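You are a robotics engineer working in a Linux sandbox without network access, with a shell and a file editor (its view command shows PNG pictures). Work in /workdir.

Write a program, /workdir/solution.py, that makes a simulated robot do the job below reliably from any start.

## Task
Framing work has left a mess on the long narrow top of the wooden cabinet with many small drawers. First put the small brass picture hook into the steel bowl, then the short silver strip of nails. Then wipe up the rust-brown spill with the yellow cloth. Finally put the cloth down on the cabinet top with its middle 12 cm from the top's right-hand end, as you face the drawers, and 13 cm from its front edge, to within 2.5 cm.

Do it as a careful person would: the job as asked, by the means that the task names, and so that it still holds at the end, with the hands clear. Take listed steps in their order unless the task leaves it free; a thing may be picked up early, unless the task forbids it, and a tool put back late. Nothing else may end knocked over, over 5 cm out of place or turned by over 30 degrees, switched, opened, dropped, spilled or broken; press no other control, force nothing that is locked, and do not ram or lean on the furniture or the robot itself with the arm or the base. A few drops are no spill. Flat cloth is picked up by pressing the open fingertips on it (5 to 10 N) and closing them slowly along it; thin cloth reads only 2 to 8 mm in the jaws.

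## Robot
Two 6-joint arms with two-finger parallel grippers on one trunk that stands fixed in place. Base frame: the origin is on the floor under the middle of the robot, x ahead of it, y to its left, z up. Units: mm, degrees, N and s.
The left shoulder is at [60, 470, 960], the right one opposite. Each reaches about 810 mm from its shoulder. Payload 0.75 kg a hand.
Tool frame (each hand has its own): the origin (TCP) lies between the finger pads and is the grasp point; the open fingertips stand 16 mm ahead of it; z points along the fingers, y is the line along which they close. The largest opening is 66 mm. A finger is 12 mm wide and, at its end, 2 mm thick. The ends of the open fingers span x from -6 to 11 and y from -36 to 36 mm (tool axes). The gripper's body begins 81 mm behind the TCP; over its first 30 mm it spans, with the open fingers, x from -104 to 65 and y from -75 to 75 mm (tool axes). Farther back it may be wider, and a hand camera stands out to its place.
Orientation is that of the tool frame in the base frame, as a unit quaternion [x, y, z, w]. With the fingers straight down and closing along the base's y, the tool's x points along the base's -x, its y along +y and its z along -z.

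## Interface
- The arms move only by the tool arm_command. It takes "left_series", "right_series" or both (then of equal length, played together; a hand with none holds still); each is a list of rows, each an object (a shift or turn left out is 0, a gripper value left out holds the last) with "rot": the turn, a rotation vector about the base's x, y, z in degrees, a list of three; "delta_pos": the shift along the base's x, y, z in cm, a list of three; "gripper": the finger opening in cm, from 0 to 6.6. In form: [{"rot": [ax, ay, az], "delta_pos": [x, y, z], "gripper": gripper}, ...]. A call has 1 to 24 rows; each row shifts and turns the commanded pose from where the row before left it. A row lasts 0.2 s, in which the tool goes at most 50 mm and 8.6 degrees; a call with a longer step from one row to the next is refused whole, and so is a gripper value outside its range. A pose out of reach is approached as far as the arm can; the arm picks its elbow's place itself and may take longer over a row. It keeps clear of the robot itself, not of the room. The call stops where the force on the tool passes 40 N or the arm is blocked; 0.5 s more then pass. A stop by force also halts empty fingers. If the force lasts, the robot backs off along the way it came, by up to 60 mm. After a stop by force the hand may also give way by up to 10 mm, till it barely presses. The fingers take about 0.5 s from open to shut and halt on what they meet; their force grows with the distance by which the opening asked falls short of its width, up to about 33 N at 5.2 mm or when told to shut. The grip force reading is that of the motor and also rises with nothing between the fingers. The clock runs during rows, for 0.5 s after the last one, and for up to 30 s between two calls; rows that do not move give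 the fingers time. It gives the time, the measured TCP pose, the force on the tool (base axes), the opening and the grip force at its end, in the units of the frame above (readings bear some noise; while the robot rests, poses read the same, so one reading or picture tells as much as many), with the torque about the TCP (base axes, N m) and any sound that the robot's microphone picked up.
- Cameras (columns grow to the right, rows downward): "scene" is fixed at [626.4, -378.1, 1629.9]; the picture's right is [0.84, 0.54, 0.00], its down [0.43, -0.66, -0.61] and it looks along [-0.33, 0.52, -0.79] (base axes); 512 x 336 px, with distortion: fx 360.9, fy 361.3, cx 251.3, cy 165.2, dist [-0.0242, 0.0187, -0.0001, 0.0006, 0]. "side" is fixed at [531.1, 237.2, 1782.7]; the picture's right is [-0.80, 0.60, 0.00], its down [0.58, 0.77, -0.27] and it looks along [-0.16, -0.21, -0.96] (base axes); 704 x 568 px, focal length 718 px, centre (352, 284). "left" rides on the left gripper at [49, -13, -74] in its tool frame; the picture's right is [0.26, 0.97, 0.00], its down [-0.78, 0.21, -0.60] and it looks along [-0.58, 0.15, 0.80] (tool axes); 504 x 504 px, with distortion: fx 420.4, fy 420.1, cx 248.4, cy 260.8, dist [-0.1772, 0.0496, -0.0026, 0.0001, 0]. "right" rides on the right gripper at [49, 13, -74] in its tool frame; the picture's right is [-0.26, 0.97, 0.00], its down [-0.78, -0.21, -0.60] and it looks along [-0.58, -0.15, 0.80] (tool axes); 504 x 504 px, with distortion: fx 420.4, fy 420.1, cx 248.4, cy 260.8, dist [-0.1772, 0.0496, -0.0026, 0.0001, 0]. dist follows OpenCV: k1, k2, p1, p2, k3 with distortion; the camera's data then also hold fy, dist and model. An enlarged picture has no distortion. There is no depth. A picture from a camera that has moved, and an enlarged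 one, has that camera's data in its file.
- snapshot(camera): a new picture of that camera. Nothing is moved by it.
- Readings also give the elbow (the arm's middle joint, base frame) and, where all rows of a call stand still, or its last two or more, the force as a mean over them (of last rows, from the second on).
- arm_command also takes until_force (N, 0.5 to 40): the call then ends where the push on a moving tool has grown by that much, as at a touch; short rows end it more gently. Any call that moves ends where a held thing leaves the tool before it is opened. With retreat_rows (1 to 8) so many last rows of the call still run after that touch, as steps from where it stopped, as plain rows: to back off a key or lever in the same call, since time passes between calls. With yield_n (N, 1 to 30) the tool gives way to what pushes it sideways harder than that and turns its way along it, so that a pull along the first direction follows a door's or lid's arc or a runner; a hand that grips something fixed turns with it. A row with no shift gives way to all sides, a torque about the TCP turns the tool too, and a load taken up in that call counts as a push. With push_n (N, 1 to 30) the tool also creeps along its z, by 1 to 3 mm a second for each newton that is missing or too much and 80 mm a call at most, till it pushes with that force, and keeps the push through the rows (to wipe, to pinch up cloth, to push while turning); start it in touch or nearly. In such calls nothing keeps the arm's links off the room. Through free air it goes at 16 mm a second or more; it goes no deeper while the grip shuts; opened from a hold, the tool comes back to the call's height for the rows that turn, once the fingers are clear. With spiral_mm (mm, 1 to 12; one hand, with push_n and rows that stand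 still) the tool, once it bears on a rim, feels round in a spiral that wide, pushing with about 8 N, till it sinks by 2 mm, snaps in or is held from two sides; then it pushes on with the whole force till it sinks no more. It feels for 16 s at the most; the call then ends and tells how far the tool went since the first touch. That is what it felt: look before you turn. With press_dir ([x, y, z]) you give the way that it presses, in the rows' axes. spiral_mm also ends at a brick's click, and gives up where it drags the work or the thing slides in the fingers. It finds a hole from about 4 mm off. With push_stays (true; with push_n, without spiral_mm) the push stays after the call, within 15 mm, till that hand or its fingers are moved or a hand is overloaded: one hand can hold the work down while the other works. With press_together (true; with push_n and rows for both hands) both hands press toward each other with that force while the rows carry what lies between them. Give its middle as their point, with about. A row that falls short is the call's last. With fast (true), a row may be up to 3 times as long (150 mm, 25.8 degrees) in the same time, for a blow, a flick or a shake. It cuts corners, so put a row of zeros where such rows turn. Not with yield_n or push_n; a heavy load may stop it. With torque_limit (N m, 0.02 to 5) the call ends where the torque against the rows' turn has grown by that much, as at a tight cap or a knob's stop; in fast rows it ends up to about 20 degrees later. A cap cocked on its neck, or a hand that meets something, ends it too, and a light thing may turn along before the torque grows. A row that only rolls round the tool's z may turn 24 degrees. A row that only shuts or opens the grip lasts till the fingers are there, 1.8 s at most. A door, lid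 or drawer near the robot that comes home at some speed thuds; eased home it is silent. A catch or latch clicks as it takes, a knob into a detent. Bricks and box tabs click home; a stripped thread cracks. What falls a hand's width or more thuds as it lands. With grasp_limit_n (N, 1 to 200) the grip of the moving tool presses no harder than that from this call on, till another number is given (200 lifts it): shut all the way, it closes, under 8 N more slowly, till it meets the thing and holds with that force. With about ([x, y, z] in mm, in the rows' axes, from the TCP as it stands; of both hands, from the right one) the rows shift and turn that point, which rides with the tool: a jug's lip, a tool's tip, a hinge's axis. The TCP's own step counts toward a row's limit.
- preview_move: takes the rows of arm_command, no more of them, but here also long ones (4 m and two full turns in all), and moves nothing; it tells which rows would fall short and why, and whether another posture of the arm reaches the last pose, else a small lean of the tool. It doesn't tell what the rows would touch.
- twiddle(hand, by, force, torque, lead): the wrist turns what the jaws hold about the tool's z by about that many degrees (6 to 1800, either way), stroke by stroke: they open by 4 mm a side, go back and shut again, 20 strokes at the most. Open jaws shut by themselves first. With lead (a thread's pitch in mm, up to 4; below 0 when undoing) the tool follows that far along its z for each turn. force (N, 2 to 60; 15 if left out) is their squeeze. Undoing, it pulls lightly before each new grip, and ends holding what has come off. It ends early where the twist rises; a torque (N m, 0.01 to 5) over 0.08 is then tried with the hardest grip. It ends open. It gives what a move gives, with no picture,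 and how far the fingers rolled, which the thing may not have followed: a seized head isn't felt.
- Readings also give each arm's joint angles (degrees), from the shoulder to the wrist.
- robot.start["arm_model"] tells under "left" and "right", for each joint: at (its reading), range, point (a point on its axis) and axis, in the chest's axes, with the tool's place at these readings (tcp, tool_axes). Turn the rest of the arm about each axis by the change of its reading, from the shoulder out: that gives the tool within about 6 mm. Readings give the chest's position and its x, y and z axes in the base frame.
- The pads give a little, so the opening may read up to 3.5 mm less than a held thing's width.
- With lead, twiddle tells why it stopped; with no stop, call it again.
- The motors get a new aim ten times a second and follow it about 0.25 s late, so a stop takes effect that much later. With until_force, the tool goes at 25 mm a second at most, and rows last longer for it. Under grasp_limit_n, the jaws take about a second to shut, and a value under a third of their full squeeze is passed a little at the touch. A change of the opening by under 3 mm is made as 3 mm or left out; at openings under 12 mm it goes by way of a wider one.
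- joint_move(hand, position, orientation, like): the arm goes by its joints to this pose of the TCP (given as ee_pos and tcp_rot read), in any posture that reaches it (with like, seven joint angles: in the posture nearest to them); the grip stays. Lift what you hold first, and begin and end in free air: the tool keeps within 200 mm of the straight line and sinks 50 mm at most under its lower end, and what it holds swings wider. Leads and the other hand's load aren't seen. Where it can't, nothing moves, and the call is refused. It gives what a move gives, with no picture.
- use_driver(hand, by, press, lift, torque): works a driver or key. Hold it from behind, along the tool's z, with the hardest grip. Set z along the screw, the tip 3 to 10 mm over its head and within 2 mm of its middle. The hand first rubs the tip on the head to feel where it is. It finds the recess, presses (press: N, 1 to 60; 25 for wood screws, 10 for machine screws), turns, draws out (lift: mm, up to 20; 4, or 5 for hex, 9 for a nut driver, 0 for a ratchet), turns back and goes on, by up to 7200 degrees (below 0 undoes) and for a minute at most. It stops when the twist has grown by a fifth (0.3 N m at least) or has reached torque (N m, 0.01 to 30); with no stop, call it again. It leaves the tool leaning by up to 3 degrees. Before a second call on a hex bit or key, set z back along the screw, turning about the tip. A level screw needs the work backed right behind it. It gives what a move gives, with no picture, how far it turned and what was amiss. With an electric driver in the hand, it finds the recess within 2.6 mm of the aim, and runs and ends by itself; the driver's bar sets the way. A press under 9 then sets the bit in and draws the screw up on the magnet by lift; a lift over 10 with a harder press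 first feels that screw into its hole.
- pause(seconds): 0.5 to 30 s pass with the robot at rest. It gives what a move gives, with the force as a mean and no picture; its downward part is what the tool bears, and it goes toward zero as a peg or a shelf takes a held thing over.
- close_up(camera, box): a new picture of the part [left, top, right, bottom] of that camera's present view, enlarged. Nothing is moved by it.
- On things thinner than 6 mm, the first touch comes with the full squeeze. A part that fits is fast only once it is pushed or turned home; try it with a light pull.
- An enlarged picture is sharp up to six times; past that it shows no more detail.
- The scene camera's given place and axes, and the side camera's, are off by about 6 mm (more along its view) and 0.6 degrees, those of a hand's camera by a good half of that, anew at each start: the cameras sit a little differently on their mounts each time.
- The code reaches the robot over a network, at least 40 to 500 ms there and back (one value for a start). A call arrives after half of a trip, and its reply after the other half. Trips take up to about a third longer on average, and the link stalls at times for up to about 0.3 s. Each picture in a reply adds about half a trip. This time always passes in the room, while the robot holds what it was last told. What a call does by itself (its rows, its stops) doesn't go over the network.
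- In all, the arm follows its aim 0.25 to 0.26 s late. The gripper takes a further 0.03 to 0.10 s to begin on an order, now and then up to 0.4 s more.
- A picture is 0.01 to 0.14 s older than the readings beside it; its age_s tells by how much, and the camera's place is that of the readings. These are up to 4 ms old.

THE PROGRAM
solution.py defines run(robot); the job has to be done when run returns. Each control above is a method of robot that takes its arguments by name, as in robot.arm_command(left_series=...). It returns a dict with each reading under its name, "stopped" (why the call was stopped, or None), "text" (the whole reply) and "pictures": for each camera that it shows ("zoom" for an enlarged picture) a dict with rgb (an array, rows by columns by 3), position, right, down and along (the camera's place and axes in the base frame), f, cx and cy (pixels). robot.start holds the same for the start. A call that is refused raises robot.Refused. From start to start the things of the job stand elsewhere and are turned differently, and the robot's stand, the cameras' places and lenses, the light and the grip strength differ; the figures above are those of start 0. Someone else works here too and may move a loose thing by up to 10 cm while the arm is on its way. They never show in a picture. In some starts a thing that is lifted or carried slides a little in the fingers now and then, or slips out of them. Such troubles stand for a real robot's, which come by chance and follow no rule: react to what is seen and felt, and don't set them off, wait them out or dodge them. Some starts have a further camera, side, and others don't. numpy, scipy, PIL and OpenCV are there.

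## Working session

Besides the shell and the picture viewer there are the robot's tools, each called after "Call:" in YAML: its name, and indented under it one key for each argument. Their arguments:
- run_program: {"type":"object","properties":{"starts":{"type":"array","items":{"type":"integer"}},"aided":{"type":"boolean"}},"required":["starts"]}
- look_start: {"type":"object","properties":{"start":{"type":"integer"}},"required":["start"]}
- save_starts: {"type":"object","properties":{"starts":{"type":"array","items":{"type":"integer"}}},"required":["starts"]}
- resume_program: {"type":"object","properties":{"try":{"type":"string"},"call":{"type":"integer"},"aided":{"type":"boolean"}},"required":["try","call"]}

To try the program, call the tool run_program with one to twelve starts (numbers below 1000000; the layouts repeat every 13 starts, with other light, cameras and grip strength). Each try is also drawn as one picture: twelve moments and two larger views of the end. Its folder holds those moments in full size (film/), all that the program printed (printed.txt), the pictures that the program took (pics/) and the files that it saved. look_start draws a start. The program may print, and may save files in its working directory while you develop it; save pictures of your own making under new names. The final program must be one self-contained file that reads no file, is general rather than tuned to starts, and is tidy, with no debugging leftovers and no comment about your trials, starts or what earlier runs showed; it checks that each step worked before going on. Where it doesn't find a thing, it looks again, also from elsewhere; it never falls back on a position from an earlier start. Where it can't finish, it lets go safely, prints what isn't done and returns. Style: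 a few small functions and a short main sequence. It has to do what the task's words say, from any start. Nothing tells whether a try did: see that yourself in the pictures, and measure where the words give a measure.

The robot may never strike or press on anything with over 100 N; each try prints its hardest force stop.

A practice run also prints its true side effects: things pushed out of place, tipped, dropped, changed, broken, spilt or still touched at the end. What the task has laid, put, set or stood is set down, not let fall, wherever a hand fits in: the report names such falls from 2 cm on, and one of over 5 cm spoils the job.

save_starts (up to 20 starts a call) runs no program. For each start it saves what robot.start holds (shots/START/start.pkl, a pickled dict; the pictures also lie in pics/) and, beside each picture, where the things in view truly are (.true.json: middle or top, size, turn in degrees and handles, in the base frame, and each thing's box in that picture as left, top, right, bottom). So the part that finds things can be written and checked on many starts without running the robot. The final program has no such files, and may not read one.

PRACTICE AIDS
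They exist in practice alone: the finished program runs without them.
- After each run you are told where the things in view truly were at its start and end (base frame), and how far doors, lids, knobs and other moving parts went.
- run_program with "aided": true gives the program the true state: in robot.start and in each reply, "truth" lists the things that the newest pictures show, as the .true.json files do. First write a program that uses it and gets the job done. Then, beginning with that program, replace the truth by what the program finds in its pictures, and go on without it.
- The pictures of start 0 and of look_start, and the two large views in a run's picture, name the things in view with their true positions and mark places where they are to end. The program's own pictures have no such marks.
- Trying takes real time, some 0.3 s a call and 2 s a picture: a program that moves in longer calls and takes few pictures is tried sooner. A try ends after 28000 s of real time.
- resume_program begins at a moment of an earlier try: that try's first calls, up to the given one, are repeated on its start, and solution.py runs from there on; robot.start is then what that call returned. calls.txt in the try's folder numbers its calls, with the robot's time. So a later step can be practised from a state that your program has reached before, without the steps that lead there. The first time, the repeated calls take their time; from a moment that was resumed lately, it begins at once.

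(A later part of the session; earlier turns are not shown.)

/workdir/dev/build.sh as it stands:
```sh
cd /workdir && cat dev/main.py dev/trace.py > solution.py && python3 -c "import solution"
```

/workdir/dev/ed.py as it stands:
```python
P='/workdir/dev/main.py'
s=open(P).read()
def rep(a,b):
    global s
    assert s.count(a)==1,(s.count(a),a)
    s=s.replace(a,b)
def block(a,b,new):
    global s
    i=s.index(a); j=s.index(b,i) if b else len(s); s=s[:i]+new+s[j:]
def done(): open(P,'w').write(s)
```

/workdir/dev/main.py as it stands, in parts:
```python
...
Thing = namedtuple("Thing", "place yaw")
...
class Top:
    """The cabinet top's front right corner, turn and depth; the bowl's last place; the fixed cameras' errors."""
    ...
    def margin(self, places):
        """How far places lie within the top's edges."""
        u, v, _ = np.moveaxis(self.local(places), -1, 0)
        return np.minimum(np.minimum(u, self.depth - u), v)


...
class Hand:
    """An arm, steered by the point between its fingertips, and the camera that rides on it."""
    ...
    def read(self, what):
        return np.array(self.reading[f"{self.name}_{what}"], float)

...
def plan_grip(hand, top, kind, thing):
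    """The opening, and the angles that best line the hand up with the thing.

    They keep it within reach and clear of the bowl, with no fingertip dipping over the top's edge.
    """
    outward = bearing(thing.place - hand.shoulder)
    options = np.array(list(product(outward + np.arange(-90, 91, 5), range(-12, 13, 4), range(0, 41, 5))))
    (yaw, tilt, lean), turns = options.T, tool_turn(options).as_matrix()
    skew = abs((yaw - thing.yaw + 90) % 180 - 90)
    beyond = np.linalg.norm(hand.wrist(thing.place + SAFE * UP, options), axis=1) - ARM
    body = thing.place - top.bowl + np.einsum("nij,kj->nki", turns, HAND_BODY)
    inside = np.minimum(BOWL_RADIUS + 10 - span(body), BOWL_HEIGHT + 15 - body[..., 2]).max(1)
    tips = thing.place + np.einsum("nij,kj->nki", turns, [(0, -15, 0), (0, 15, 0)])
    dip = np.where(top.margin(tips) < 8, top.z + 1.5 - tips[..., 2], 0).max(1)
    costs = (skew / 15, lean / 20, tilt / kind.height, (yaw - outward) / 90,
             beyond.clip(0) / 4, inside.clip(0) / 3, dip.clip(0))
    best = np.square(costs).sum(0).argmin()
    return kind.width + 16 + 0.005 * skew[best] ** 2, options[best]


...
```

Call:
run_program:
  starts: [105,106,110]
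  aided: true

```text
start 105: the program ran to its end; ended at 288 s after 151 calls; force stops 0; side effects: none; picture: runs/026_start105/film.png
truly, at the start (base frame, mm): picture hook middle [473.0, 122.0, 865.0], turned 140.0 degrees; weighing bowl middle [577.0, 275.0, 888.0], turned 91.0 degrees; nail strip middle [423.0, 54.0, 863.0], turned -111.0 degrees; chamois cloth middle [543.0, -123.0, 859.0], its own corners [[465.0, -40.0, 864.0], [460.0, -196.0, 859.0], [617.0, -204.0, 860.0], [622.0, -46.0, 859.0]], 100% lying open; glaze library top top [540.0, 500.0, 858.0], turned -90.0 degrees; deep teal drawer middle [497.0, 105.0, 780.0], slid to 0.0 (shut 0.0, open 172.0); deep black drawer middle [497.0, 263.0, 780.0], slid to 0.0 (shut 0.0, open 172.0); deep cream drawer middle [497.0, -53.0, 780.0], slid to 0.0 (shut 0.0, open 172.0); deep grey drawer middle [497.0, -211.0, 780.0], slid to 0.0 (shut 0.0, open 172.0)
truly, at the end (base frame, mm): picture hook middle [566.0, 289.0, 871.0], turned 161.0 degrees; weighing bowl middle [566.0, 270.0, 888.0], turned 96.0 degrees; nail strip middle [566.0, 266.0, 869.0], turned -22.0 degrees; chamois cloth middle [547.0, -179.0, 860.0], its own corners [[479.0, -88.0, 863.0], [457.0, -242.0, 859.0], [607.0, -268.0, 861.0], [634.0, -114.0, 859.0]], 100% lying open; glaze library top top [540.0, 500.0, 858.0], turned -90.0 degrees; deep teal drawer middle [497.0, 105.0, 780.0], slid to 0.0 (shut 0.0, open 172.0); deep grey drawer middle [497.0, -211.0, 780.0], slid to 0.0 (shut 0.0, open 172.0); deep cream drawer middle [497.0, -53.0, 780.0], slid to 0.0 (shut 0.0, open 172.0); deep black drawer middle [497.0, 263.0, 780.0], slid to 0.0 (shut 0.0, open 172.0)
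truly, parts that move: deep teal drawer slides from 0 (shut) to 172 (open) mm: 0 at the start, 0 to 0 on the way, 0 at the end; deep black drawer slides from 0 (shut) to 172 (open) mm: 0 at the start, 0 to 0 on the way, 0 at the end; deep cream drawer slides from 0 (shut) to 172 (open) mm: 0 at the start, 0 to 0 on the way, 0 at the end; deep grey drawer slides from 0 (shut) to 172 (open) mm: 0 at the start, 0 to 0 on the way, 0 at the end; mid grey drawer slides from 0 (shut) to 172 (open) mm: 0 at the start, 0 to 0 on the way, 0 at the end; mid cream drawer slides from 0 (shut) to 172 (open) mm: 0 at the start, 0 to 0 on the way, 0 at the end; mid teal drawer slides from 0 (shut) to 172 (open) mm: 0 at the start, 0 to 0 on the way, 0 at the end; mid black drawer slides from 0 (shut) to 172 (open) mm: 0 at the start, 0 to 0 on the way, 0 at the end
All done.

start 106: the program ran to its end; ended at 264 s after 156 calls; force stops 0; side effects: none; picture: runs/026_start106/film.png
truly, at the start (base frame, mm): picture hook middle [417.0, 108.0, 865.0], turned 178.0 degrees; weighing bowl middle [431.0, 312.0, 888.0], turned 93.0 degrees; nail strip middle [460.0, 9.0, 863.0], turned -180.0 degrees; chamois cloth middle [493.0, -123.0, 859.0], its own corners [[415.0, -40.0, 864.0], [410.0, -196.0, 859.0], [567.0, -204.0, 860.0], [572.0, -47.0, 859.0]], 100% lying open; glaze library top top [490.0, 500.0, 858.0], turned -90.0 degrees; deep teal drawer middle [447.0, 105.0, 780.0], slid to 0.0 (shut 0.0, open 172.0); deep cream drawer middle [447.0, -53.0, 780.0], slid to 0.0 (shut 0.0, open 172.0); deep grey drawer middle [447.0, -211.0, 780.0], slid to 0.0 (shut 0.0, open 172.0); deep black drawer middle [447.0, 263.0, 780.0], slid to 0.0 (shut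 0.0, open 172.0)
truly, at the end (base frame, mm): picture hook middle [433.0, 326.0, 871.0], turned 156.0 degrees; weighing bowl middle [431.0, 311.0, 888.0], turned 92.0 degrees; nail strip middle [422.0, 307.0, 869.0], turned 156.0 degrees; chamois cloth middle [485.0, -189.0, 863.0], its own corners [[412.0, -120.0, 860.0], [393.0, -245.0, 860.0], [543.0, -275.0, 860.0], [568.0, -120.0, 859.0]], 93% lying open; glaze library top top [490.0, 500.0, 858.0], turned -90.0 degrees; deep teal drawer middle [447.0, 105.0, 780.0], slid to 0.0 (shut 0.0, open 172.0); deep grey drawer middle [447.0, -211.0, 780.0], slid to 0.0 (shut 0.0, open 172.0); deep black drawer middle [447.0, 263.0, 780.0], slid to 0.0 (shut 0.0, open 172.0); deep cream drawer middle [447.0, -53.0, 780.0], slid to 0.0 (shut 0.0, open 172.0); mid teal drawer middle [447.0, 105.0, 687.0], slid to 0.0 (shut 0.0, open 172.0)
truly, parts that move: deep teal drawer slides from 0 (shut) to 172 (open) mm: 0 at the start, 0 to 0 on the way, 0 at the end; deep cream drawer slides from 0 (shut) to 172 (open) mm: 0 at the start, 0 to 0 on the way, 0 at the end; deep grey drawer slides from 0 (shut) to 172 (open) mm: 0 at the start, 0 to 0 on the way, 0 at the end; deep black drawer slides from 0 (shut) to 172 (open) mm: 0 at the start, 0 to 0 on the way, 0 at the end; mid grey drawer slides from 0 (shut) to 172 (open) mm: 0 at the start, 0 to 0 on the way, 0 at the end; mid cream drawer slides from 0 (shut) to 172 (open) mm: 0 at the start, 0 to 0 on the way, 0 at the end; mid teal drawer slides from 0 (shut) to 172 (open) mm: 0 at the start, 0 to 0 on the way, 0 at the end; mid black drawer slides from 0 (shut) to 172 (open) mm: 0 at the start, 0 to 0 on the way, 0 at the end
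All done.

start 110: the program ran to its end; ended at 226 s after 125 calls; force stops 0; side effects: none; picture: runs/026_start110/film.png
truly, at the start (base frame, mm): picture hook middle [427.0, 187.0, 865.0], turned 27.0 degrees; weighing bowl middle [559.0, 206.0, 888.0], turned 121.0 degrees; nail strip middle [452.0, -72.0, 863.0], turned -22.0 degrees; chamois cloth middle [543.0, -173.0, 859.0], its own corners [[465.0, -90.0, 864.0], [460.0, -246.0, 859.0], [617.0, -254.0, 860.0], [622.0, -96.0, 859.0]], 100% lying open; glaze library top top [540.0, 450.0, 858.0], turned -90.0 degrees; deep cream drawer middle [497.0, -103.0, 780.0], slid to 0.0 (shut 0.0, open 172.0); deep teal drawer middle [497.0, 55.0, 780.0], slid to 0.0 (shut 0.0, open 172.0); deep black drawer middle [497.0, 213.0, 780.0], slid to 0.0 (shut 0.0, open 172.0); deep grey drawer middle [497.0, -261.0, 780.0], slid to 0.0 (shut 0.0, open 172.0)
truly, at the end (base frame, mm): picture hook middle [553.0, 221.0, 871.0], turned -27.0 degrees; weighing bowl middle [552.0, 202.0, 888.0], turned 124.0 degrees; nail strip middle [539.0, 201.0, 869.0], turned -27.0 degrees; chamois cloth middle [543.0, -238.0, 862.0], its own corners [[464.0, -162.0, 862.0], [461.0, -309.0, 872.0], [612.0, -318.0, 859.0], [620.0, -161.0, 859.0]], 98% lying open; glaze library top top [540.0, 450.0, 858.0], turned -90.0 degrees; deep teal drawer middle [497.0, 55.0, 780.0], slid to 0.0 (shut 0.0, open 172.0); deep black drawer middle [497.0, 213.0, 780.0], slid to 0.0 (shut 0.0, open 172.0); deep grey drawer middle [497.0, -261.0, 780.0], slid to 0.0 (shut 0.0, open 172.0); deep cream drawer middle [497.0, -103.0, 780.0], slid to 0.0 (shut 0.0, open 172.0)
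truly, parts that move: deep cream drawer slides from 0 (shut) to 172 (open) mm: 0 at the start, 0 to 0 on the way, 0 at the end; deep teal drawer slides from 0 (shut) to 172 (open) mm: 0 at the start, 0 to 0 on the way, 0 at the end; deep black drawer slides from 0 (shut) to 172 (open) mm: 0 at the start, 0 to 0 on the way, 0 at the end; deep grey drawer slides from 0 (shut) to 172 (open) mm: 0 at the start, 0 to 0 on the way, 0 at the end; mid grey drawer slides from 0 (shut) to 172 (open) mm: 0 at the start, 0 to 0 on the way, 0 at the end; mid cream drawer slides from 0 (shut) to 172 (open) mm: 0 at the start, 0 to 0 on the way, 0 at the end; mid teal drawer slides from 0 (shut) to 172 (open) mm: 0 at the start, 0 to 0 on the way, 0 at the end; mid black drawer slides from 0 (shut) to 172 (open) mm: 0 at the start, 0 to 0 on the way, 0 at the end
All done.
```

```bash
cd /workdir && python3 dev/sm.py 026 | cut -c1-260; cat dev/lg.sh; sh dev/lg.sh 026_start105 57 112 'nail' | cut -c1-210
```

```text
105(1) top[ 0.  1. 10.] 1.0 258.5 stops 2 |B .16x .40 .50 .53 .51 .56 |H .81 .82 .87 |N .85 .67 .80 .59 .60 .79 .60 .75 |in .72 .84 |pinch 1 wipes 1 cloth [ 2. 14.]
      #41 pict [-3.  6.] #48 pict [115. 173.] #105 nail [-4.  3.] #112 nail [153. 205.] #113 nail [1. 1.] #141 cham [ -5. 214.] #143 cham [  -9. -237.]
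106(2) top[ 5.  1. -5.] 0.8 256.1 stops 0 |B .35 .58 .79 .60 .78 |H .83 .88 .88 |N .88 .77 .49 |in .77 .81 |pinch 2 wipes 1 cloth [-7.  1.]
      #38 pict [-3.  3.] #39 pict [1. 0.] #45 pict [ 17. 215.] #68 nail [ 2. -1.] #74 nail [-38. 294.] #122 cham [ 14. 226.] #123 cham [  8. -57.] #124 cham [  -9. -240.] #149 cham [-8. 89.] #150 cham [  7. -44.]
110(6) top[ 1. -2.  0.] 0.5 257.7 stops 0 |B .29x .65 .51 .55 .48 .65 |H .85 .85 .66 |N .00x .00x .38x .90 .85 .77 |in .83 .71 |pinch 1 wipes 1 cloth [-1.  2.]
      #41 pict [-6.  4.] #48 pict [135.  34.] #49 pict [ 1. -1.] #77 nail [-1. -1.] #78 nail [ 1. -1.] #84 nail [ 95. 272.] #115 cham [ 16. 235.] #116 cham [-17. -41.] #117 cham [   5. -261.]
# usage: lg.sh run from to thing
awk -v a=$2 -v b=$3 '{ if ($1 ~ /^#/) n=substr($1,2)+0; if (n>=a && n<=b) print }' /workdir/runs/$1/out.txt | grep -v '^plan_bowl\|^look_into' | python3 -c "
import sys,re
for l in sys.stdin:
    l=l.rstrip()
    if 'snapshot' in l: l=l[:l.index('{')]+l.split(\"'\")[3]+' '+' '.join(re.findall(r\"\('(?:$4)[^)]*\)\",l))
    l=re.sub(r' g None| p None|\[\d+\.\ds\]','',l); l=re.sub(r'(g \d\.\d)\d+',r'\1',l); print(re.sub(r' +',' ',l)[:160])
"
 #57 t72.4 l n15 d [ 114.7 -43.7 -135.3] -> [426.8 68.8 967.3] [-118.4 6.4 10.2] F [-15 13 -4] w 65.7
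 #58 t73.6 l n3 d [ 3.5 0.1 -64.6] -> [432. 67.6 908.1] [-118.4 8.1 10.4] F [ 3 -3 5] w 65.7
 #59 t76.4 l n3 d [0 0 0] g 2.8 -> [432.1 67.7 905.1] [-118.4 8.1 10.3] F [-4 3 2] w 29.0
 #60 snapshot left ('nail ', [423.0, 54.0, 863.0], -111.0, 0)
0.67 find_small (View, strip) => ([426.7 73.2 867.6], 71.02) 
 #61 t78.7 l n1 d [ -7.1 2.5 -19.3] -> [426.9 73. 880.8] [-118.4 7.6 10.1] F [ 9 -6 3] w 29.0
 #62 t79.5 l n1 d [-2. -2.7 -8.5] -> [424.2 71.1 873.8] [-118.8 8.1 9.7] F [ 8 -6 3] w 29.0
 #63 t81.7 l n8 d [0 0 0] p 5 -> [424.5 70.3 855.3] [-118.5 8.7 10. ] F [ 3 -3 6] w 29.0
 #64 t83.9 l n8 d [0 0 0] p 5 -> [424.3 70.3 853.6] [-118.5 8.7 10. ] F [-3 4 7] w 29.4
 #65 t86.1 l n8 d [0 0 0] p 5 -> [424.3 70.3 853.6] [-118.4 8.8 10.1] F [0 0 9] w 29.4
 #66 snapshot left ('nail ', [423.0, 54.0, 863.0], -111.0, 0)
0.80 find_small (View, strip) => ([421. 59.1 867.6], 71.02) 
 #67 t88.4 l n2 d [ 0. 0. 49.1] -> [420.6 72.7 874.6] [-119. 6.2 9.5] F [ 0 0 -8] w 29.0
 #68 t89.2 l n1 d [ 0. 0. 28.1] -> [421.6 71.4 903.7] [-119.3 6.3 9.5] F [ 0 0 -7] w 29.0
 #69 t89.9 l n1 d [ -2.5 -14.6 -18. ] -> [422.7 56. 902.9] [-117.9 9.5 10.3] F [ 8 -7 3] w 29.0
 #70 t90.9 l n2 d [ -2.9 0.1 -30.7] -> [418.9 56.2 880.8] [-118.1 9.2 10.1] F [ 2 -1 6] w 29.0
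 #71 t93.1 l n8 d [0 0 0] p 5 -> [418.5 56.3 856.6] [-118.2 9.2 10.1] F [ 2 -3 5] w 29.0
 #72 t95.3 l n8 d [0 0 0] p 5 -> [418.9 56.1 848.6] [-118.1 9.3 10. ] F [-2 2 8] w 28.6
 #73 t97.5 l n8 d [0 0 0] p 5 -> [418.9 56.2 848.7] [-118.1 9.3 10. ] F [0 0 9] w 28.6
 #74 snapshot left ('nail ', [423.0, 54.0, 863.0], -111.0, 0)
0.59 find_small (View, strip) => ([423. 59.2 867.6], 66.02) 
straddle (left, strip, ([426.7 73.2 867.6], 71.02), [-118.4 8. 10. ]) => True 
 #75 t129.3 l n6 d [0 0 0] g 0.0 -> [415.4 56.9 849.5] [-118.2 8.8 10. ] F [-6 6 10] w 19.9
 #76 t130.6 l n1 d [0 0 0] -> [415.4 56.9 849.6] [-118. 8.8 10. ] F [-9 10 10] w 19.9
 #77 t132.1 l n2 d [ 0. 0. 53.1] -> [413. 57.5 874.7] [-118.7 6.6 9.5] F [ 1 -2 -7] w 0.0
 #78 t132.8 l n1 d [ 0. 0. 28.] -> [413.8 55.8 899.9] [-118.9 6.5 9.5] F [-1 0 -6] w 0.0
plan_grip (left, strip, ([426.7 73.2 867.6], 71.02)) => (28.01, [-107.3 4. 10. ]) 
 #79 t134.1 l n3 d [ 0. 0. 67.8] -> [417. 53. 969.9] [-119. 6.7 9.6] F [-2 2 -7] w 0.0
 #80 t135.0 l n2 d [13.7 31.9 -2.3] -> [430.7 84.2 972.4] [-107.6 4.2 9.5] F [ 21 -21 6] w 0.0
 #81 t136.2 l n3 d [ -0.3 0.6 -69.8] -> [430.3 87.5 909.7] [-106.4 4.7 10.3] F [ 11 -12 2] w 0.0
 #82 t137.6 l n3 d [0 0 0] g 3.2 -> [431.1 88.2 907.5] [-106.5 5. 10.1] F [ 5 -5 -1] w 31.9
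 #83 snapshot left ('nail ', [419.0, 56.0, 863.0], -117.0, 0)
0.60 find_small (View, strip) => ([421.7 74.1 867.6], 66.02) 
 #84 t139.7 l n1 d [-10.1 -17.4 -21.8] -> [421. 74. 897.6] [-107. 4.5 10.3] F [-12 15 -2] w 31.9
 #85 t140.5 l n1 d [ -0.2 -3.1 -25.3] -> [421.8 67.2 876.6] [-107.2 4.6 10.5] F [ 3 -3 5] w 31.9
 #86 t142.7 l n8 d [0 0 0] p 5 -> [422. 66.8 851.3] [-107.1 4.5 10.4] F [1 0 4] w 31.9
 #87 t144.9 l n8 d [0 0 0] p 5 -> [422.2 66.7 850.6] [-107.1 4.9 10.3] F [ 0 0 10] w 31.5
 #88 snapshot left ('nail ', [419.0, 56.0, 863.0], -117.0, 0)
0.79 find_small (View, strip) => ([419. 60.1 867.6], 66.02) 
straddle (left, strip, ([421.7 74.1 867.6], 66.02), [-107.3 4. 10. ]) => True 
 #89 t171.9 l n6 d [0 0 0] g 0.0 -> [420.4 67. 850.8] [-107.4 4.8 10.3] F [-4 5 9] w 25.8
 #90 t173.2 l n1 d [0 0 0] -> [420.4 67. 850.9] [-107.4 4.8 10.3] F [-5 6 7] w 25.8
 #91 t174.7 l n2 d [ 0. 0. 51.7] -> [416.6 68.9 875.8] [-107.8 2.4 9.3] F [ 4 -5 -7] w 4.0
 #92 t175.5 l n1 d [ 0. 0. 26.9] -> [418.3 67.8 901.4] [-108. 2.4 9.4] F [ 0 -2 -6] w 0.0
plan_grip (left, strip, ([421.7 74.1 867.6], 66.02)) => (28.65, [-102.6 -4. 20. ]) 
 #93 t176.7 l n3 d [ 0. 0. 66.3] -> [422.1 62.5 975.4] [-107.7 3.2 9.8] F [-5 6 -8] w 0.0
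 #94 t177.7 l n2 d [ 4.6 25.8 -8.7] -> [424.1 87.5 965.7] [-102.1 -4.3 19.3] F [ 22 -18 5] w 0.0
 #95 t179.1 l n3 d [ 0.3 -1.5 -63.1] -> [422.3 87.5 912.3] [-102.3 -3.4 20.8] F [ 0 1 -1] w 0.0
 #96 t180.5 l n3 d [0 0 0] g 3.6 -> [422.2 87.6 912.3] [-102.3 -3.4 20.8] F [ 7 -6 1] w 37.0
 #97 snapshot left ('nail ', [417.0, 56.0, 863.0], -115.0, 0)
0.60 find_small (View, strip) => ([417.7 76.1 867.6], 66.02) 
 #98 t182.8 l n2 d [ -5.6 -18.1 -24.7] -> [417.4 72.3 895. ] [-102.7 -3.4 20.3] F [-15 15 -1] w 37.0
 #99 t183.6 l n1 d [ -0.8 -2.7 -20.9] -> [418.4 68.3 878.6] [-102.3 -3.3 20.3] F [ 3 -1 6] w 37.0
 #100 t185.8 l n8 d [0 0 0] p 5 -> [418.8 67.6 854.2] [-102.3 -3.3 20.3] F [ 3 -1 7] w 37.0
 #101 t188.0 l n8 d [0 0 0] p 5 -> [418.9 67.5 854. ] [-102.3 -3.1 20.4] F [ 6 -4 9] w 36.5
 #102 snapshot left ('nail ', [417.0, 56.0, 863.0], -115.0, 0)
0.75 find_small (View, strip) => ([414.9 63. 867.6], 66.02) 
straddle (left, strip, ([417.7 76.1 867.6], 66.02), [-102.6 -4. 20. ]) => True 
 #103 t192.5 l n6 d [0 0 0] g 0.0 -> [418.8 67.9 853.4] [-102.2 -3.2 20.3] F [-1 2 6] w 10.7
 #104 t193.3 l n1 d [0 0 0] -> [418.6 67.8 853.5] [-102.3 -3.4 20.3] F [1 0 5] w 11.1
 #105 t194.4 l n2 d [ 0. 0. 49.2] -> [415. 70.5 877.5] [-102.6 -5.8 19.1] F [ 0 1 -8] w 11.1
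 #106 t195.2 l n1 d [ 0. 0. 25.1] -> [416.3 69. 901.3] [-102.5 -5.9 19.2] F [ 0 0 -8] w 11.1
pick_up (left, strip, ([425. 58.2 867.6], 71.02)) => True 
 #107 t196.4 l n3 d [ 0. 0. 66.3] -> [419. 65.6 968.1] [-102.5 -5.8 19.1] F [ 0 1 -7] w 11.1
 #108 t199.4 l n12 d [102.7 223.4 10.4] -> [525.4 287.5 988. ] [-22. 2.8 11.3] F [-7 3 -7] w 11.1
 #109 snapshot left ('nail ', [531.0, 283.0, 995.0], -22.0, 9)
0.51 find_bowl (View) => [561.1 277.6 867.6] 
 #110 t200.9 l n2 d [ 36.6 -20.1 -20.5] -> [559.7 268.1 978.7] [-20.9 0.3 12.5] F [-20 8 -6] w 11.1
 #111 t201.8 l n2 d [ 2.4 -1.4 -41. ] -> [562.7 266.9 943.8] [-20.7 -0.2 12. ] F [ 3 -1 6] w 11.1
 #112 t203.4 l n5 d [ -0.7 -0.3 -62.1] -> [563.1 267.1 881.8] [-21. -0.2 11.4] F [2 0 6] w 11.1
```

```bash
cd /workdir && sh dev/lg.sh 026_start106 76 160 'cham' | cut -c1-170
```

```text
 #76 t109.0 l n3 d [0 0 0] g 2.1 -> [430.8 299.7 866.9] [-23.4 0.2 11.3] F [1 0 0] w 20.7
set_in_bowl (left, strip) => True 
 #77 t110.2 l n3 d [ 0. 0. 86.5] -> [427.5 301.4 932.6] [-23.4 0.2 8.7] F [ 0 1 -9] w 20.7
 #78 t111.0 l n1 d [ 0. 0. 20.8] -> [427. 301.6 953.7] [-23.4 0.3 8.5] F [ 0 0 -8] w 20.7
 #79 t112.8 l n3 d [0 0 0] g 6.6 -> [427.4 302.1 954.2] [-23.2 0.5 8.6] F [0 0 0] w 65.7
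 #80 t113.8 l n2 d [-30.2 22.6 9.1] -> [401.8 321. 970. ] [-23.5 -0.2 9.8] F [12 -7 0] w 65.7
 #81 snapshot left ('chamo', [493.0, -123.0, 859.0], None, None)
0.78 find_bowl (View) => [429.3 310.7 853.4] 
0.81 lies_in_bowl (View, strip) => True 
put_in_bowl (left, strip) => None 
 #82 t117.7 l n9 d [ -82.1 -211.3 120. ] -> [ 318. 114.3 1096.7] [-15.1 0.2 8.7] F [ -9 16 -12] w 65.7
 #83 snapshot left ('chamo', [493.0, -123.0, 859.0], None, None)
0.00 find_spill (View) => arr(2101, 3) mean [521.7 72.9 853.4] 
search (left, spill, find_spill) => arr(2101, 3) mean [521.7 72.9 853.4] 
 #84 snapshot right ('chamo', [493.0, -123.0, 859.0], None, None)
0.00 find_cloth (View) => None 
 #85 t119.6 r n2 d [-0.5 -5.9 51.8] -> [ 321.6 -207.6 1161.5] [19.7 0.1 14.7] F [ 2 0 -9] w 65.8
 #86 snapshot right ('chamo', [493.0, -123.0, 859.0], None, None)
0.00 find_cloth (View) => [ 494.9 -119.1 853.4] 
 #87 t122.6 r n10 d [ 170.2 79.9 -212.7] -> [ 485.5 -126.2 972.1] [50.4 0.6 42.1] F [0 1 5] w 65.8
 #88 t123.8 r n3 d [ 9.5 7.6 -83.2] -> [ 498.2 -119.9 887.3] [49.3 0.1 40.1] F [3 1 6] w 65.8
 #89 t124.5 r n1 d [ -3.2 0.7 -23.9] -> [ 499.7 -115.9 872.2] [49.1 0.2 41.2] F [ 2 0 12] w 65.8
 #90 t126.8 r n8 d [0 0 0] p 6 -> [ 499.8 -115.9 871.9] [48.7 0.6 41.3] F [ 4 1 11] w 65.7
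 #91 t128.3 r n5 d [ 0.8 -0.7 0.4] p 7 -> [ 497.7 -115.7 872.1] [49.8 4.7 41.6] F [-7 -5 12] w 65.8
 #92 t130.1 r n6 d [ 3.1 -0.9 0.4] p 7 -> [ 499.5 -116.2 876.3] [49. 13. 41.4] F [-11 -8 11] w 65.4
 #93 t131.7 r n5 d [-0.3 0.9 -0.2] p 7 -> [ 501.3 -114.6 874.2] [48.6 9. 41.1] F [ 3 0 11] w 65.5
 #94 t133.3 r n5 d [-2.1 -0.9 -0.3] p 7 -> [ 501.1 -114.4 871.7] [48.7 4.2 41.7] F [11 8 12] w 65.5
 #95 t134.9 r n5 d [-1.7 -1. -0.1] p 7 -> [ 501.2 -115.7 871. ] [47.2 2. 41.4] F [10 6 13] w 65.8
 #96 t136.5 r n5 d [-1.9 0.1 -0.4] p 7 -> [ 501.6 -115.6 874.1] [48.3 -3.1 41.8] F [14 11 11] w 65.5
 #97 t138.1 r n5 d [-2.2 0.2 -0.2] p 7 -> [ 501.8 -116.3 877. ] [48.1 -7.5 41.8] F [13 10 12] w 65.2
 #98 t139.7 r n5 d [-2.3 0.8 -0.3] p 7 -> [ 500.6 -116.1 880.2] [ 48.9 -11.5 41.4] F [ 8 5 11] w 65.0
 #99 t141.5 r n6 d [ 0.7 -1.1 1.1] p 7 -> [ 491.5 -118.3 871.3] [49.6 1.4 40. ] F [-9 -6 12] w 65.7
 #100 t143.1 r n5 d [ 8. 2.4 -0.3] p 7 -> [ 496.4 -114.7 871.1] [49.2 1.9 40.9] F [-14 -8 10] w 66.0
 #101 t155.3 r n14 d [0 0 0] g 0.0 p 6 -> [ 500.3 -115.1 871.1] [49.2 1. 41.2] F [ 0 -1 11] w 0.0
 #102 t158.1 r n8 d [0 0 0] g 6.6 p 4 -> [ 502.4 -117.4 871.6] [48.7 1.6 41.2] F [ 0 -1 8] w 65.5
 #103 t159.2 r n3 d [ 0. 0. 81.8] -> [ 494.3 -121.7 915.2] [49.7 2.1 37.1] F [ 0 0 -11] w 65.8
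 #104 t160.2 r n2 d [ 0. 0. 38.2] -> [ 495.2 -120.3 953.6] [49.7 2. 37.1] F [ -1 -1 -10] w 65.8
 #105 t162.3 r n7 d [-89.3 -20.4 121.7] -> [ 403.1 -147.7 1093.9] [25.5 -1. 2.4] F [-16 -19 -14] w 65.8
 #106 snapshot right ('chamo', [485.0, -121.0, 860.0], None, None)
0.00 find_cloth (View) => [ 485.5 -117.6 853.4] 
 #107 t164.7 r n7 d [ 76.6 20.8 -146.3] -> [ 482.5 -116. 952.6] [49.9 0.4 39.5] F [5 4 3] w 65.8
 #108 t165.9 r n3 d [ 2.9 -1.5 -64.3] -> [ 485.3 -117.8 894. ] [49.7 -0.1 40.5] F [2 2 6] w 65.8
 #109 t166.9 r n2 d [ 0.3 0.3 -30.4] -> [ 488.6 -116.1 872.3] [49.3 0.1 41.4] F [ 2 2 11] w 65.8
 #110 t169.1 r n8 d [0 0 0] p 6 -> [ 488.9 -116.2 872.2] [49.1 0.2 41.5] F [ 0 0 10] w 65.8
 #111 t170.7 r n5 d [ 0.8 -0.7 0.4] p 7 -> [ 488.3 -117.3 872.7] [50. 5.3 41.9] F [-11 -5 12] w 65.5
 #112 t172.5 r n6 d [1.5 0.5 0.4] p 7 -> [ 489.8 -117.6 876.1] [49.1 12.2 41.3] F [-13 -8 12] w 65.4
 #113 t174.1 r n5 d [-1.5 1.8 -0.2] p 7 -> [ 492.1 -116. 874.2] [48.7 8.7 41.4] F [ 3 0 11] w 65.5
 #114 t175.7 r n5 d [-3.7 0.2 -0.3] p 7 -> [ 491.1 -115.7 871.6] [49.1 3.6 41.8] F [ 8 4 12] w 65.7
 #115 t177.2 r n5 d [-2.6 -0.1 -0.1] p 7 -> [ 490.6 -116.8 871.2] [47.2 1.8 41.9] F [12 5 12] w 65.5
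 #116 t178.8 r n5 d [-2.1 0.8 -0.3] p 7 -> [ 491.6 -116.3 874.8] [49. -3.8 41.8] F [12 5 11] w 65.2
 #117 t180.4 r n5 d [-3.1 0.5 -0.3] p 7 -> [ 490.8 -116.4 877.4] [48.7 -7.8 41.7] F [13 6 12] w 65.0
 #118 t182.0 r n5 d [-2.2 0.5 -0.3] p 7 -> [ 488.3 -114.8 880.8] [ 49.1 -11.5 41.9] F [8 5 9] w 64.6
 #119 t183.8 r n6 d [ 2.3 -2.7 1.2] p 7 -> [ 479. -116.8 871.5] [50.3 1.2 40. ] F [-5 -3 13] w 65.5
 #120 t185.4 r n5 d [ 9.7 0.6 -0.3] p 7 -> [ 485.1 -114.5 871.5] [49.7 1.4 41.1] F [-13 -8 10] w 66.0
 #121 t195.0 r n14 d [0 0 0] g 0.0 p 6 -> [ 487.8 -114.8 871.2] [49.8 1.1 41.2] F [-4 -1 10] w 1.3
pinch_cloth (right, [49.6 0. 40. ]) => None 
plan_strokes (right, arr(2101, 3) mean [521.7 72.9 853.4]) => ([582.7 61.3 0. ], [502.2 129.7 0. ], [490. 115.3 0. ], [570.5 46.8 0. ], [558.2 32.4 0. ], [477.7
 #122 t200.4 r n24 d [ 12.2 221.6 0. ] p 5 -> [501.7 108.5 873.3] [50. 0.9 42.3] F [19 28 12] w 1.1
 #123 t205.8 r n24 d [ 15.8 -63. 0. ] p 5 -> [509.2 51.6 872.1] [50.7 1.2 41.5] F [12 21 10] w 1.1
 #124 t210.2 r n19 d [ -22.3 -231.2 0. ] p 5 -> [ 497.3 -181.2 872. ] [50.2 0.4 42. ] F [10 9 9] w 1.1
slide (right, ([582.7 61.3 0. ], [502.2 129.7 0. ], [490. 115.3 0. ], [570.5 46.8 0. ], [558.2 32.4 0. ], [477.7 100.9 0. ], [465.5 86.5 0. ], [546. 18. 0.])) =
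 #125 snapshot left ('chamo', [513.0, -205.0, 863.0], None, None)
0.00 find_spill (View) => None 
wipe_up (right, left) => None 
 #126 t211.3 r n1 d [-0.5 2.8 0. ] p 5 -> [ 497.1 -182.4 871.8] [50. 0.7 41.9] F [8 3 8] w 1.1
slide (right, ([ 496.8 -178.5 858.1])) => True 
 #127 t212.1 r n1 d [-0.3 3.9 0. ] p 5 -> [ 497.3 -182.3 871.8] [49.5 0.5 41.7] F [ 3 0 11] w 1.1
slide (right, ([ 496.8 -178.5 858.1])) => True 
 #128 t219.2 r n8 d [0 0 0] g 6.6 p 4 -> [ 498.8 -186.7 871.9] [47.9 1.4 41.3] F [-1 -3 8] w 65.0
 #129 t220.4 r n3 d [ 0. 0. 81.4] -> [ 489. -187.8 917.7] [49.9 2.3 37.5] F [ 0 0 -9] w 65.5
 #130 t221.4 r n2 d [ 0. 0. 35.7] -> [ 491. -185.6 955.4] [50.2 2.2 37.4] F [ 0 0 -10] w 65.5
 #131 t223.6 r n8 d [-166.8 -4.6 159.3] -> [ 320. -198.4 1127.3] [15.7 -2.1 10.3] F [ -7 -11 -11] w 65.5
 #132 snapshot right ('chamo', [488.0, -202.0, 860.0], None, None)
0.00 find_cloth (View) => [ 492.5 -203.6 853.4] 
search (right, cloth, find_cloth) => [ 492.5 -203.6 853.4] 
 #133 snapshot right ('chamo', [488.0, -202.0, 860.0], None, None)
0.00 find_cloth (View) => [ 493.3 -204.6 853.4] 
 #134 t226.7 r n9 d [ 169.1 -16.7 -179.4] -> [ 491.2 -205.7 963.5] [51. 1.1 41.9] F [2 1 7] w 65.5
 #135 t227.9 r n3 d [ 1.9 1.3 -75.2] -> [ 496.1 -205. 887.1] [49.8 0.7 42.5] F [3 0 5] w 65.5
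 #136 t228.7 r n1 d [ -2.7 0.4 -23.6] -> [ 497.1 -202.7 873.7] [49.4 0.5 43.2] F [ 3 -2 12] w 65.5
 #137 t230.9 r n8 d [0 0 0] p 6 -> [ 497.1 -202.8 873.5] [48.9 0.8 43.3] F [ 1 -2 10] w 65.2
 #138 t232.5 r n5 d [ 0.7 -0.6 0.4] p 7 -> [ 495.4 -204.3 873.6] [50.3 5. 43.2] F [-11 -5 12] w 65.5
 #139 t234.3 r n6 d [2.5 0.9 0.3] p 7 -> [ 497.8 -204. 877.1] [49. 13. 43.3] F [-11 -4 11] w 65.4
 #140 t235.9 r n5 d [-1.3 1.7 -0.2] p 7 -> [ 500.3 -200.7 875.3] [49. 9.2 43.6] F [ 8 1 12] w 65.2
 #141 t237.5 r n5 d [-3.7 -1.5 -0.2] p 7 -> [ 497.3 -200.9 872.8] [49.2 3.8 43.6] F [ 6 1 10] w 65.4
 #142 t239.1 r n5 d [-0.6 -1.5 -0.1] p 7 -> [ 497.2 -201.7 872.4] [47.4 2.6 43.6] F [ 8 2 12] w 65.5
 #143 t240.7 r n5 d [-0.6 -0.8 -0.4] p 7 -> [ 497.1 -200.1 875.5] [48.3 -2.5 43.5] F [ 9 4 10] w 65.5
 #144 t242.2 r n5 d [-0.4 -2.3 -0.4] p 7 -> [ 496.8 -199.4 878.5] [49. -7.2 44. ] F [ 6 3 11] w 65.5
 #145 t243.8 r n5 d [-0.1 -2.9 -0.2] p 7 -> [ 497.1 -199.5 880.4] [ 48.8 -11.3 44. ] F [ 3 0 12] w 65.5
 #146 t245.8 r n7 d [ 1.7 -4.7 1.4] p 7 -> [ 494.4 -210.5 871.9] [49.6 2.5 42.1] F [-7 0 14] w 65.5
 #147 t247.4 r n5 d [ 2.5 7.6 -0.2] p 7 -> [ 496.6 -208.7 872. ] [49.1 2.7 42.5] F [-7 -4 11] w 65.5
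 #148 t251.8 r n14 d [0 0 0] g 0.0 p 6 -> [ 497.1 -207.2 872.1] [49.3 2.8 42.4] F [ 0 -1 11] w 2.2
pinch_cloth (right, [50.2 0.4 42. ]) => None 
 #149 t254.0 r n8 d [-1.3 98.7 0. ] p 5 -> [ 493.5 -114.7 871.3] [49.1 3.2 41.7] F [ -9 -10 8] w 2.2
slide (right, ([ 495.8 -108.5 858.1])) => True 
 #150 t255.6 r n5 d [ 3.3 -63.8 0. ] p 5 -> [ 498.4 -163.5 871.7] [50. 2.8 43. ] F [11 10 9] w 2.2
slide (right, ([ 496.8 -178.5 858.1])) => True 
 #151 t256.6 r n2 d [ -1.6 -15. 0. ] p 5 -> [ 498.1 -179.1 872.1] [49.8 2.8 43.1] F [11 10 9] w 2.2
slide (right, ([ 496.8 -178.5 858.1])) => True 
 #152 t259.4 r n8 d [0 0 0] g 6.6 p 4 -> [ 499.3 -184.9 872.2] [49.3 2.7 42.9] F [7 4 8] w 65.4
 #153 t260.6 r n3 d [ 0. 0. 81.2] -> [ 489.3 -190.5 917.7] [49.7 4.5 38.7] F [ -1 1 -10] w 66.0
 #154 t261.5 r n2 d [ 0. 0. 35.6] -> [ 491.6 -189.2 952.4] [50. 4.2 38.8] F [ -1 0 -10] w 66.0
 #155 t263.7 r n8 d [-167.4 -0.6 162.5] -> [ 324.2 -202.7 1132.7] [15.5 -1.4 10.4] F [ -9 -13 -11] w 66.0
 #156 snapshot right ('chamo', [485.0, -189.0, 863.0], None, None)
0.00 find_cloth (View) => [ 488.5 -188.7 853.4] 
search (right, cloth, find_cloth) => [ 488.5 -188.7 853.4] 
lay_cloth (right) => None 
```

```bash
cd /workdir && sh dev/lg.sh 026_start110 52 80 'nail' | cut -c1-170
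```

```text
 #52 t78.9 l n4 d [ 0. 0. 95.8] -> [562.7 218.2 939.3] [-27.5 0.5 1.8] F [-17 8 -7] w 23.3
 #53 t80.0 l n1 d [ 0. 0. 19.1] -> [563.2 217.8 967.2] [-27.3 0.3 2.7] F [-27 15 -9] w 23.3
 #54 t81.6 l n3 d [0 0 0] g 6.6 -> [563.6 217.3 969.9] [-27.9 0.3 2.8] F [-30 16 -10] w 66.0
 #55 t82.8 l n2 d [-37.6 6.8 -1.5] -> [528.4 226. 952.7] [-27.9 0.1 1. ] F [ 26 -13 4] w 66.0
 #56 snapshot left ('nail ', [452.0, -72.0, 863.0], -22.0, 0)
0.55 find_bowl (View) => [555.9 208.7 858.4] 
0.83 lies_in_bowl (View, pictu) => True 
put_in_bowl (left, pictu) => None 
 #57 t87.5 l n10 d [-211.3 -114.8 137.3] -> [ 322.5 105.1 1091.5] [-15.2 1.6 8.9] F [ 0 0 -10] w 66.0
 #58 snapshot left ('nail ', [452.0, -72.0, 863.0], -22.0, 0)
0.00 find_small (View, strip) => None 
 #59 t91.7 l n5 d [ 7.8 125.3 8.4] -> [ 329.1 229.7 1111.2] [-14.5 -0.7 8.6] F [ 10 -13 10] w 66.0
 #60 snapshot left ('nail ', [452.0, -72.0, 863.0], -22.0, 0)
0.00 find_small (View, strip) => None 
 #61 t95.3 l n5 d [106.7 16. -41.5] -> [ 425.3 252.9 1075.5] [-44.5 -1.3 -7.3] F [-20 12 -13] w 66.0
 #62 snapshot left ('nail ', [452.0, -72.0, 863.0], -22.0, 0)
0.38 find_small (View, strip) => None 
 #63 t99.4 l n7 d [ -88.9 -139.6 -75.1] -> [342.8 111.9 987.9] [-50. 0.3 10. ] F [ 12 -18 5] w 66.0
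 #64 snapshot left ('nail ', [452.0, -72.0, 863.0], -22.0, 0)
0.90 find_small (View, strip) => ([457.2 -74.1 858.4], 155.47) 
plan_grip (left, strip, ([457.2 -74.1 858.4], 155.47)) => (28.09, [-28.9 -4. 40. ]) 
 #65 t103.4 l n8 d [ 95.9 -174.9 -32.8] -> [444.6 -63.5 965.8] [-28.6 -3.5 40.9] F [-11 22 -2] w 66.0
 #66 t104.9 l n3 d [ 2.4 -4.8 -72.3] -> [448. -72.4 899.3] [-28.9 -4.1 41.4] F [ 2 -5 5] w 66.0
 #67 t107.3 l n3 d [0 0 0] g 2.8 -> [446.9 -72. 895.4] [-28.8 -4.2 40.9] F [0 0 4] w 27.9
 #68 snapshot left ('nail ', [452.0, -72.0, 863.0], -22.0, 0)
0.85 find_small (View, strip) => ([451.3 -79.1 858.4], 155.47) 
 #69 t110.0 l n1 d [ 9.3 -9.6 -14.8] -> [452.9 -80.5 878.4] [-29.5 -3.6 39.9] F [-14 24 0] w 27.9
 #70 t111.0 l n1 d [ 3.1 -0.9 -11.5] -> [455.6 -80.6 865.7] [-28.5 -4. 39.4] F [-12 22 1] w 27.9
 #71 t113.4 l n8 d [0 0 0] p 5 -> [458.7 -84.5 863.2] [-28.5 -4.4 40.8] F [-2 1 9] w 28.2
 #72 t115.9 l n8 d [0 0 0] p 5 -> [458.7 -84.6 863.2] [-28.5 -4.4 40.9] F [-3 2 9] w 28.4
 #73 snapshot left ('nail ', [452.0, -72.0, 863.0], -22.0, 0)
0.77 find_small (View, strip) => ([452.3 -78.1 858.4], 155.47) 
straddle (left, strip, ([451.3 -79.1 858.4], 155.47), [-28.9 -4. 40. ]) => True 
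 #74 t119.8 l n6 d [0 0 0] g 0.0 -> [462. -82.6 863. ] [-28.1 -4.6 41.3] F [-2 5 8] w 11.0
 #75 t121.3 l n1 d [0 0 0] -> [461.8 -82.8 862.9] [-28.8 -4.4 41.1] F [-2 5 9] w 11.2
 #76 t122.6 l n2 d [ 0. 0. 30.5] -> [458.7 -78.7 864.5] [-28.4 -3.4 38.8] F [-6 13 -4] w 11.2
 #77 t123.6 l n1 d [ 0. 0. 28.9] -> [458.3 -78.4 878. ] [-28.5 -2.8 37.8] F [ 0 2 -8] w 11.2
 #78 t124.7 l n1 d [ 0. 0. 15.4] -> [458.5 -79.6 894.1] [-28.5 -2.9 37.9] F [ 0 3 -8] w 11.2
pick_up (left, strip, ([457.2 -74.1 858.4], 155.47)) => True 
 #79 t126.1 l n3 d [ 0. 0. 64.3] -> [460.1 -83.1 963.8] [-28.6 -3.1 38.2] F [-4 7 -8] w 11.2
 #80 t129.1 l n11 d [ 70.4 304.2 7.4] -> [525.5 222.8 982.1] [-27.1 -1.1 12.4] F [10 -5 -2] w 11.2
```

```bash
cd /workdir && cp dev/main.py dev/main_025.py && python3 - <<'E'
exec(open('/workdir/dev/ed.py').read())
rep("""    dip = np.where(top.margin(tips) < 8, top.z + 1.5 - tips[..., 2], 0).max(1)
""","""    dip = (np.clip(2 - top.margin(tips) / 10, 0, 1) * (top.z + 2.5 - tips[..., 2])).max(1)
""")
done()
E
cat > dev/t20.py <<'E'
import sys,importlib.util,numpy as np,types
def load(p):
    s=importlib.util.spec_from_file_location('m',p); m=importlib.util.module_from_spec(s); s.loader.exec_module(m); return m
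A,B=load('/workdir/dev/main_025.py'),load('/workdir/dev/main.py')
L={9:(410,-360,(431,102,17),(587,189),(444,34,-59)),10:(360,-360,(412,87,5),(487,209),(385,16,99)),11:(360,-360,(451,78,65),(433,255),(386,107,-125)),
12:(360,-360,(425,-36,146),(416,211),(400,25,17)),0:(360,-310,(386,118,-131),(523,264),(441,110,78)),1:(410,-310,(473,122,140),(577,275),(423,54,-111)),
2:(360,-310,(417,108,178),(431,312),(460,9,-180)),3:(410,-310,(465,173,0),(476,282),(481,12,-57)),4:(360,-360,(435,77,149),(469,208),(403,9,-156)),
5:(360,-310,(380,231,40),(533,204),(386,-9,50)),6:(410,-360,(427,187,27),(559,206),(452,-72,-22)),7:(360,-360,(394,68,-129),(442,223),(444,-68,-5)),8:(410,-310,(510,176,100),(520,287),(456,32,125))}
for k in sorted(L):
    x0,y0,h,b,n=L[k]
    for nm,t in(('HOOK',h),('NAILS',n)):
        out=[]
        for M,dx in((A,0),(B,0),(B,-8),(B,8)):
            top=M.Top(x0+dx,y0,858,0,260); top.bowl=np.array([*b,858.]); H=M.Hand(types.SimpleNamespace(start={}),'left')
            o,a=M.plan_grip(H,top,getattr(M,nm),M.Thing(np.array([t[0],t[1],858.]),t[2])); out.append(f'{o:3.0f} {a[0]:5.0f} {a[1]:3.0f} {a[2]:3.0f}')
        if len(set(out))>1 or t[0]-x0<35: print(k,nm,'u',t[0]-x0,'yaw',t[2],' | '.join(out))
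E
python3 dev/t20.py
```

```text
0 HOOK u 26 yaw -131  30  -127   0   0 |  31    38   0   0 |  30  -127   0   0 |  30  -127  -4   0
1 NAILS u 13 yaw -111  28  -109  -4  15 |  28  -109  -8  20 |  28  -109  -8  20 |  28  -109  -8  20
5 HOOK u 20 yaw 40  30    38   0   0 |  32    18   0   0 |  30    33   0   0 |  30    38   4   0
5 NAILS u 26 yaw 50  28  -126   8  10 |  29  -116  -4  30 |  28  -126   8  10 |  30  -111  -8  30
6 HOOK u 17 yaw 27  30    27   0   0 |  32     7   0   0 |  30    22   0   0 |  30    27   4   0
7 HOOK u 34 yaw -129  30  -125   0   0 |  30  -125   0   0 |  30  -125   0   0 |  30  -135   0   0
9 HOOK u 21 yaw 17  30    15   0   0 |  30    10   0   0 |  30    15   0   0 |  30    15   4   0
9 NAILS u 34 yaw -59  28   -59   4  10 |  28   -59   4  10 |  28   -59   4  10 |  28   -59  -8  15
10 NAILS u 25 yaw 99  28   -79   0  10 |  28   -79  -8  10 |  28   -74   0   5 |  28   -79  -8  10
11 NAILS u 26 yaw -125  28  -123   0   0 |  28  -123  -8   0 |  28  -123   0   0 |  28  -123  -8   0
```

```bash
cd /workdir && python3 - <<'E'
exec(open('/workdir/dev/ed.py').read())
rep("""    dip = (np.clip(2 - top.margin(tips) / 10, 0, 1) * (top.z + 2.5 - tips[..., 2])).max(1)
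""","""    dip = (top.z + 2.5 - top.margin(tips).clip(0) / 6 - tips[..., 2]).max(1)
""")
done()
E
python3 dev/t20.py
```

```text
0 HOOK u 26 yaw -131  30  -127   0   0 |  30  -127   0   0 |  30  -127   0   0 |  31    38   0   0
1 NAILS u 13 yaw -111  28  -109  -4  15 |  28  -109  -8  20 |  28  -109  -4  15 |  28  -109  -4  15
5 HOOK u 20 yaw 40  30    38   0   0 |  30    33   0   0 |  30    38   0   0 |  30    33   4   0
5 NAILS u 26 yaw 50  28  -126   8  10 |  28  -121   0  25 |  28  -126   4  20 |  29  -116  -4  30
6 HOOK u 17 yaw 27  30    27   0   0 |  30    22   0   0 |  30    27   0   0 |  30    27   4   0
7 HOOK u 34 yaw -129  30  -125   0   0 |  30  -125   0   0 |  30  -125   0   0 |  30  -125   0   0
9 HOOK u 21 yaw 17  30    15   0   0 |  30    15   0   0 |  30    15   0   0 |  30    10   0   0
9 NAILS u 34 yaw -59  28   -59   4  10 |  28   -59   4  10 |  28   -59   4  10 |  28   -59   0  15
10 NAILS u 25 yaw 99  28   -79   0  10 |  28   -79  -4  10 |  28   -79   0  10 |  28   -79  -8  10
11 NAILS u 26 yaw -125  28  -123   0   0 |  28  -123   0   0 |  28  -123   0   0 |  28  -128  -4   0
```

```bash
cd /workdir && sh dev/build.sh
```

```text
(no output)
```

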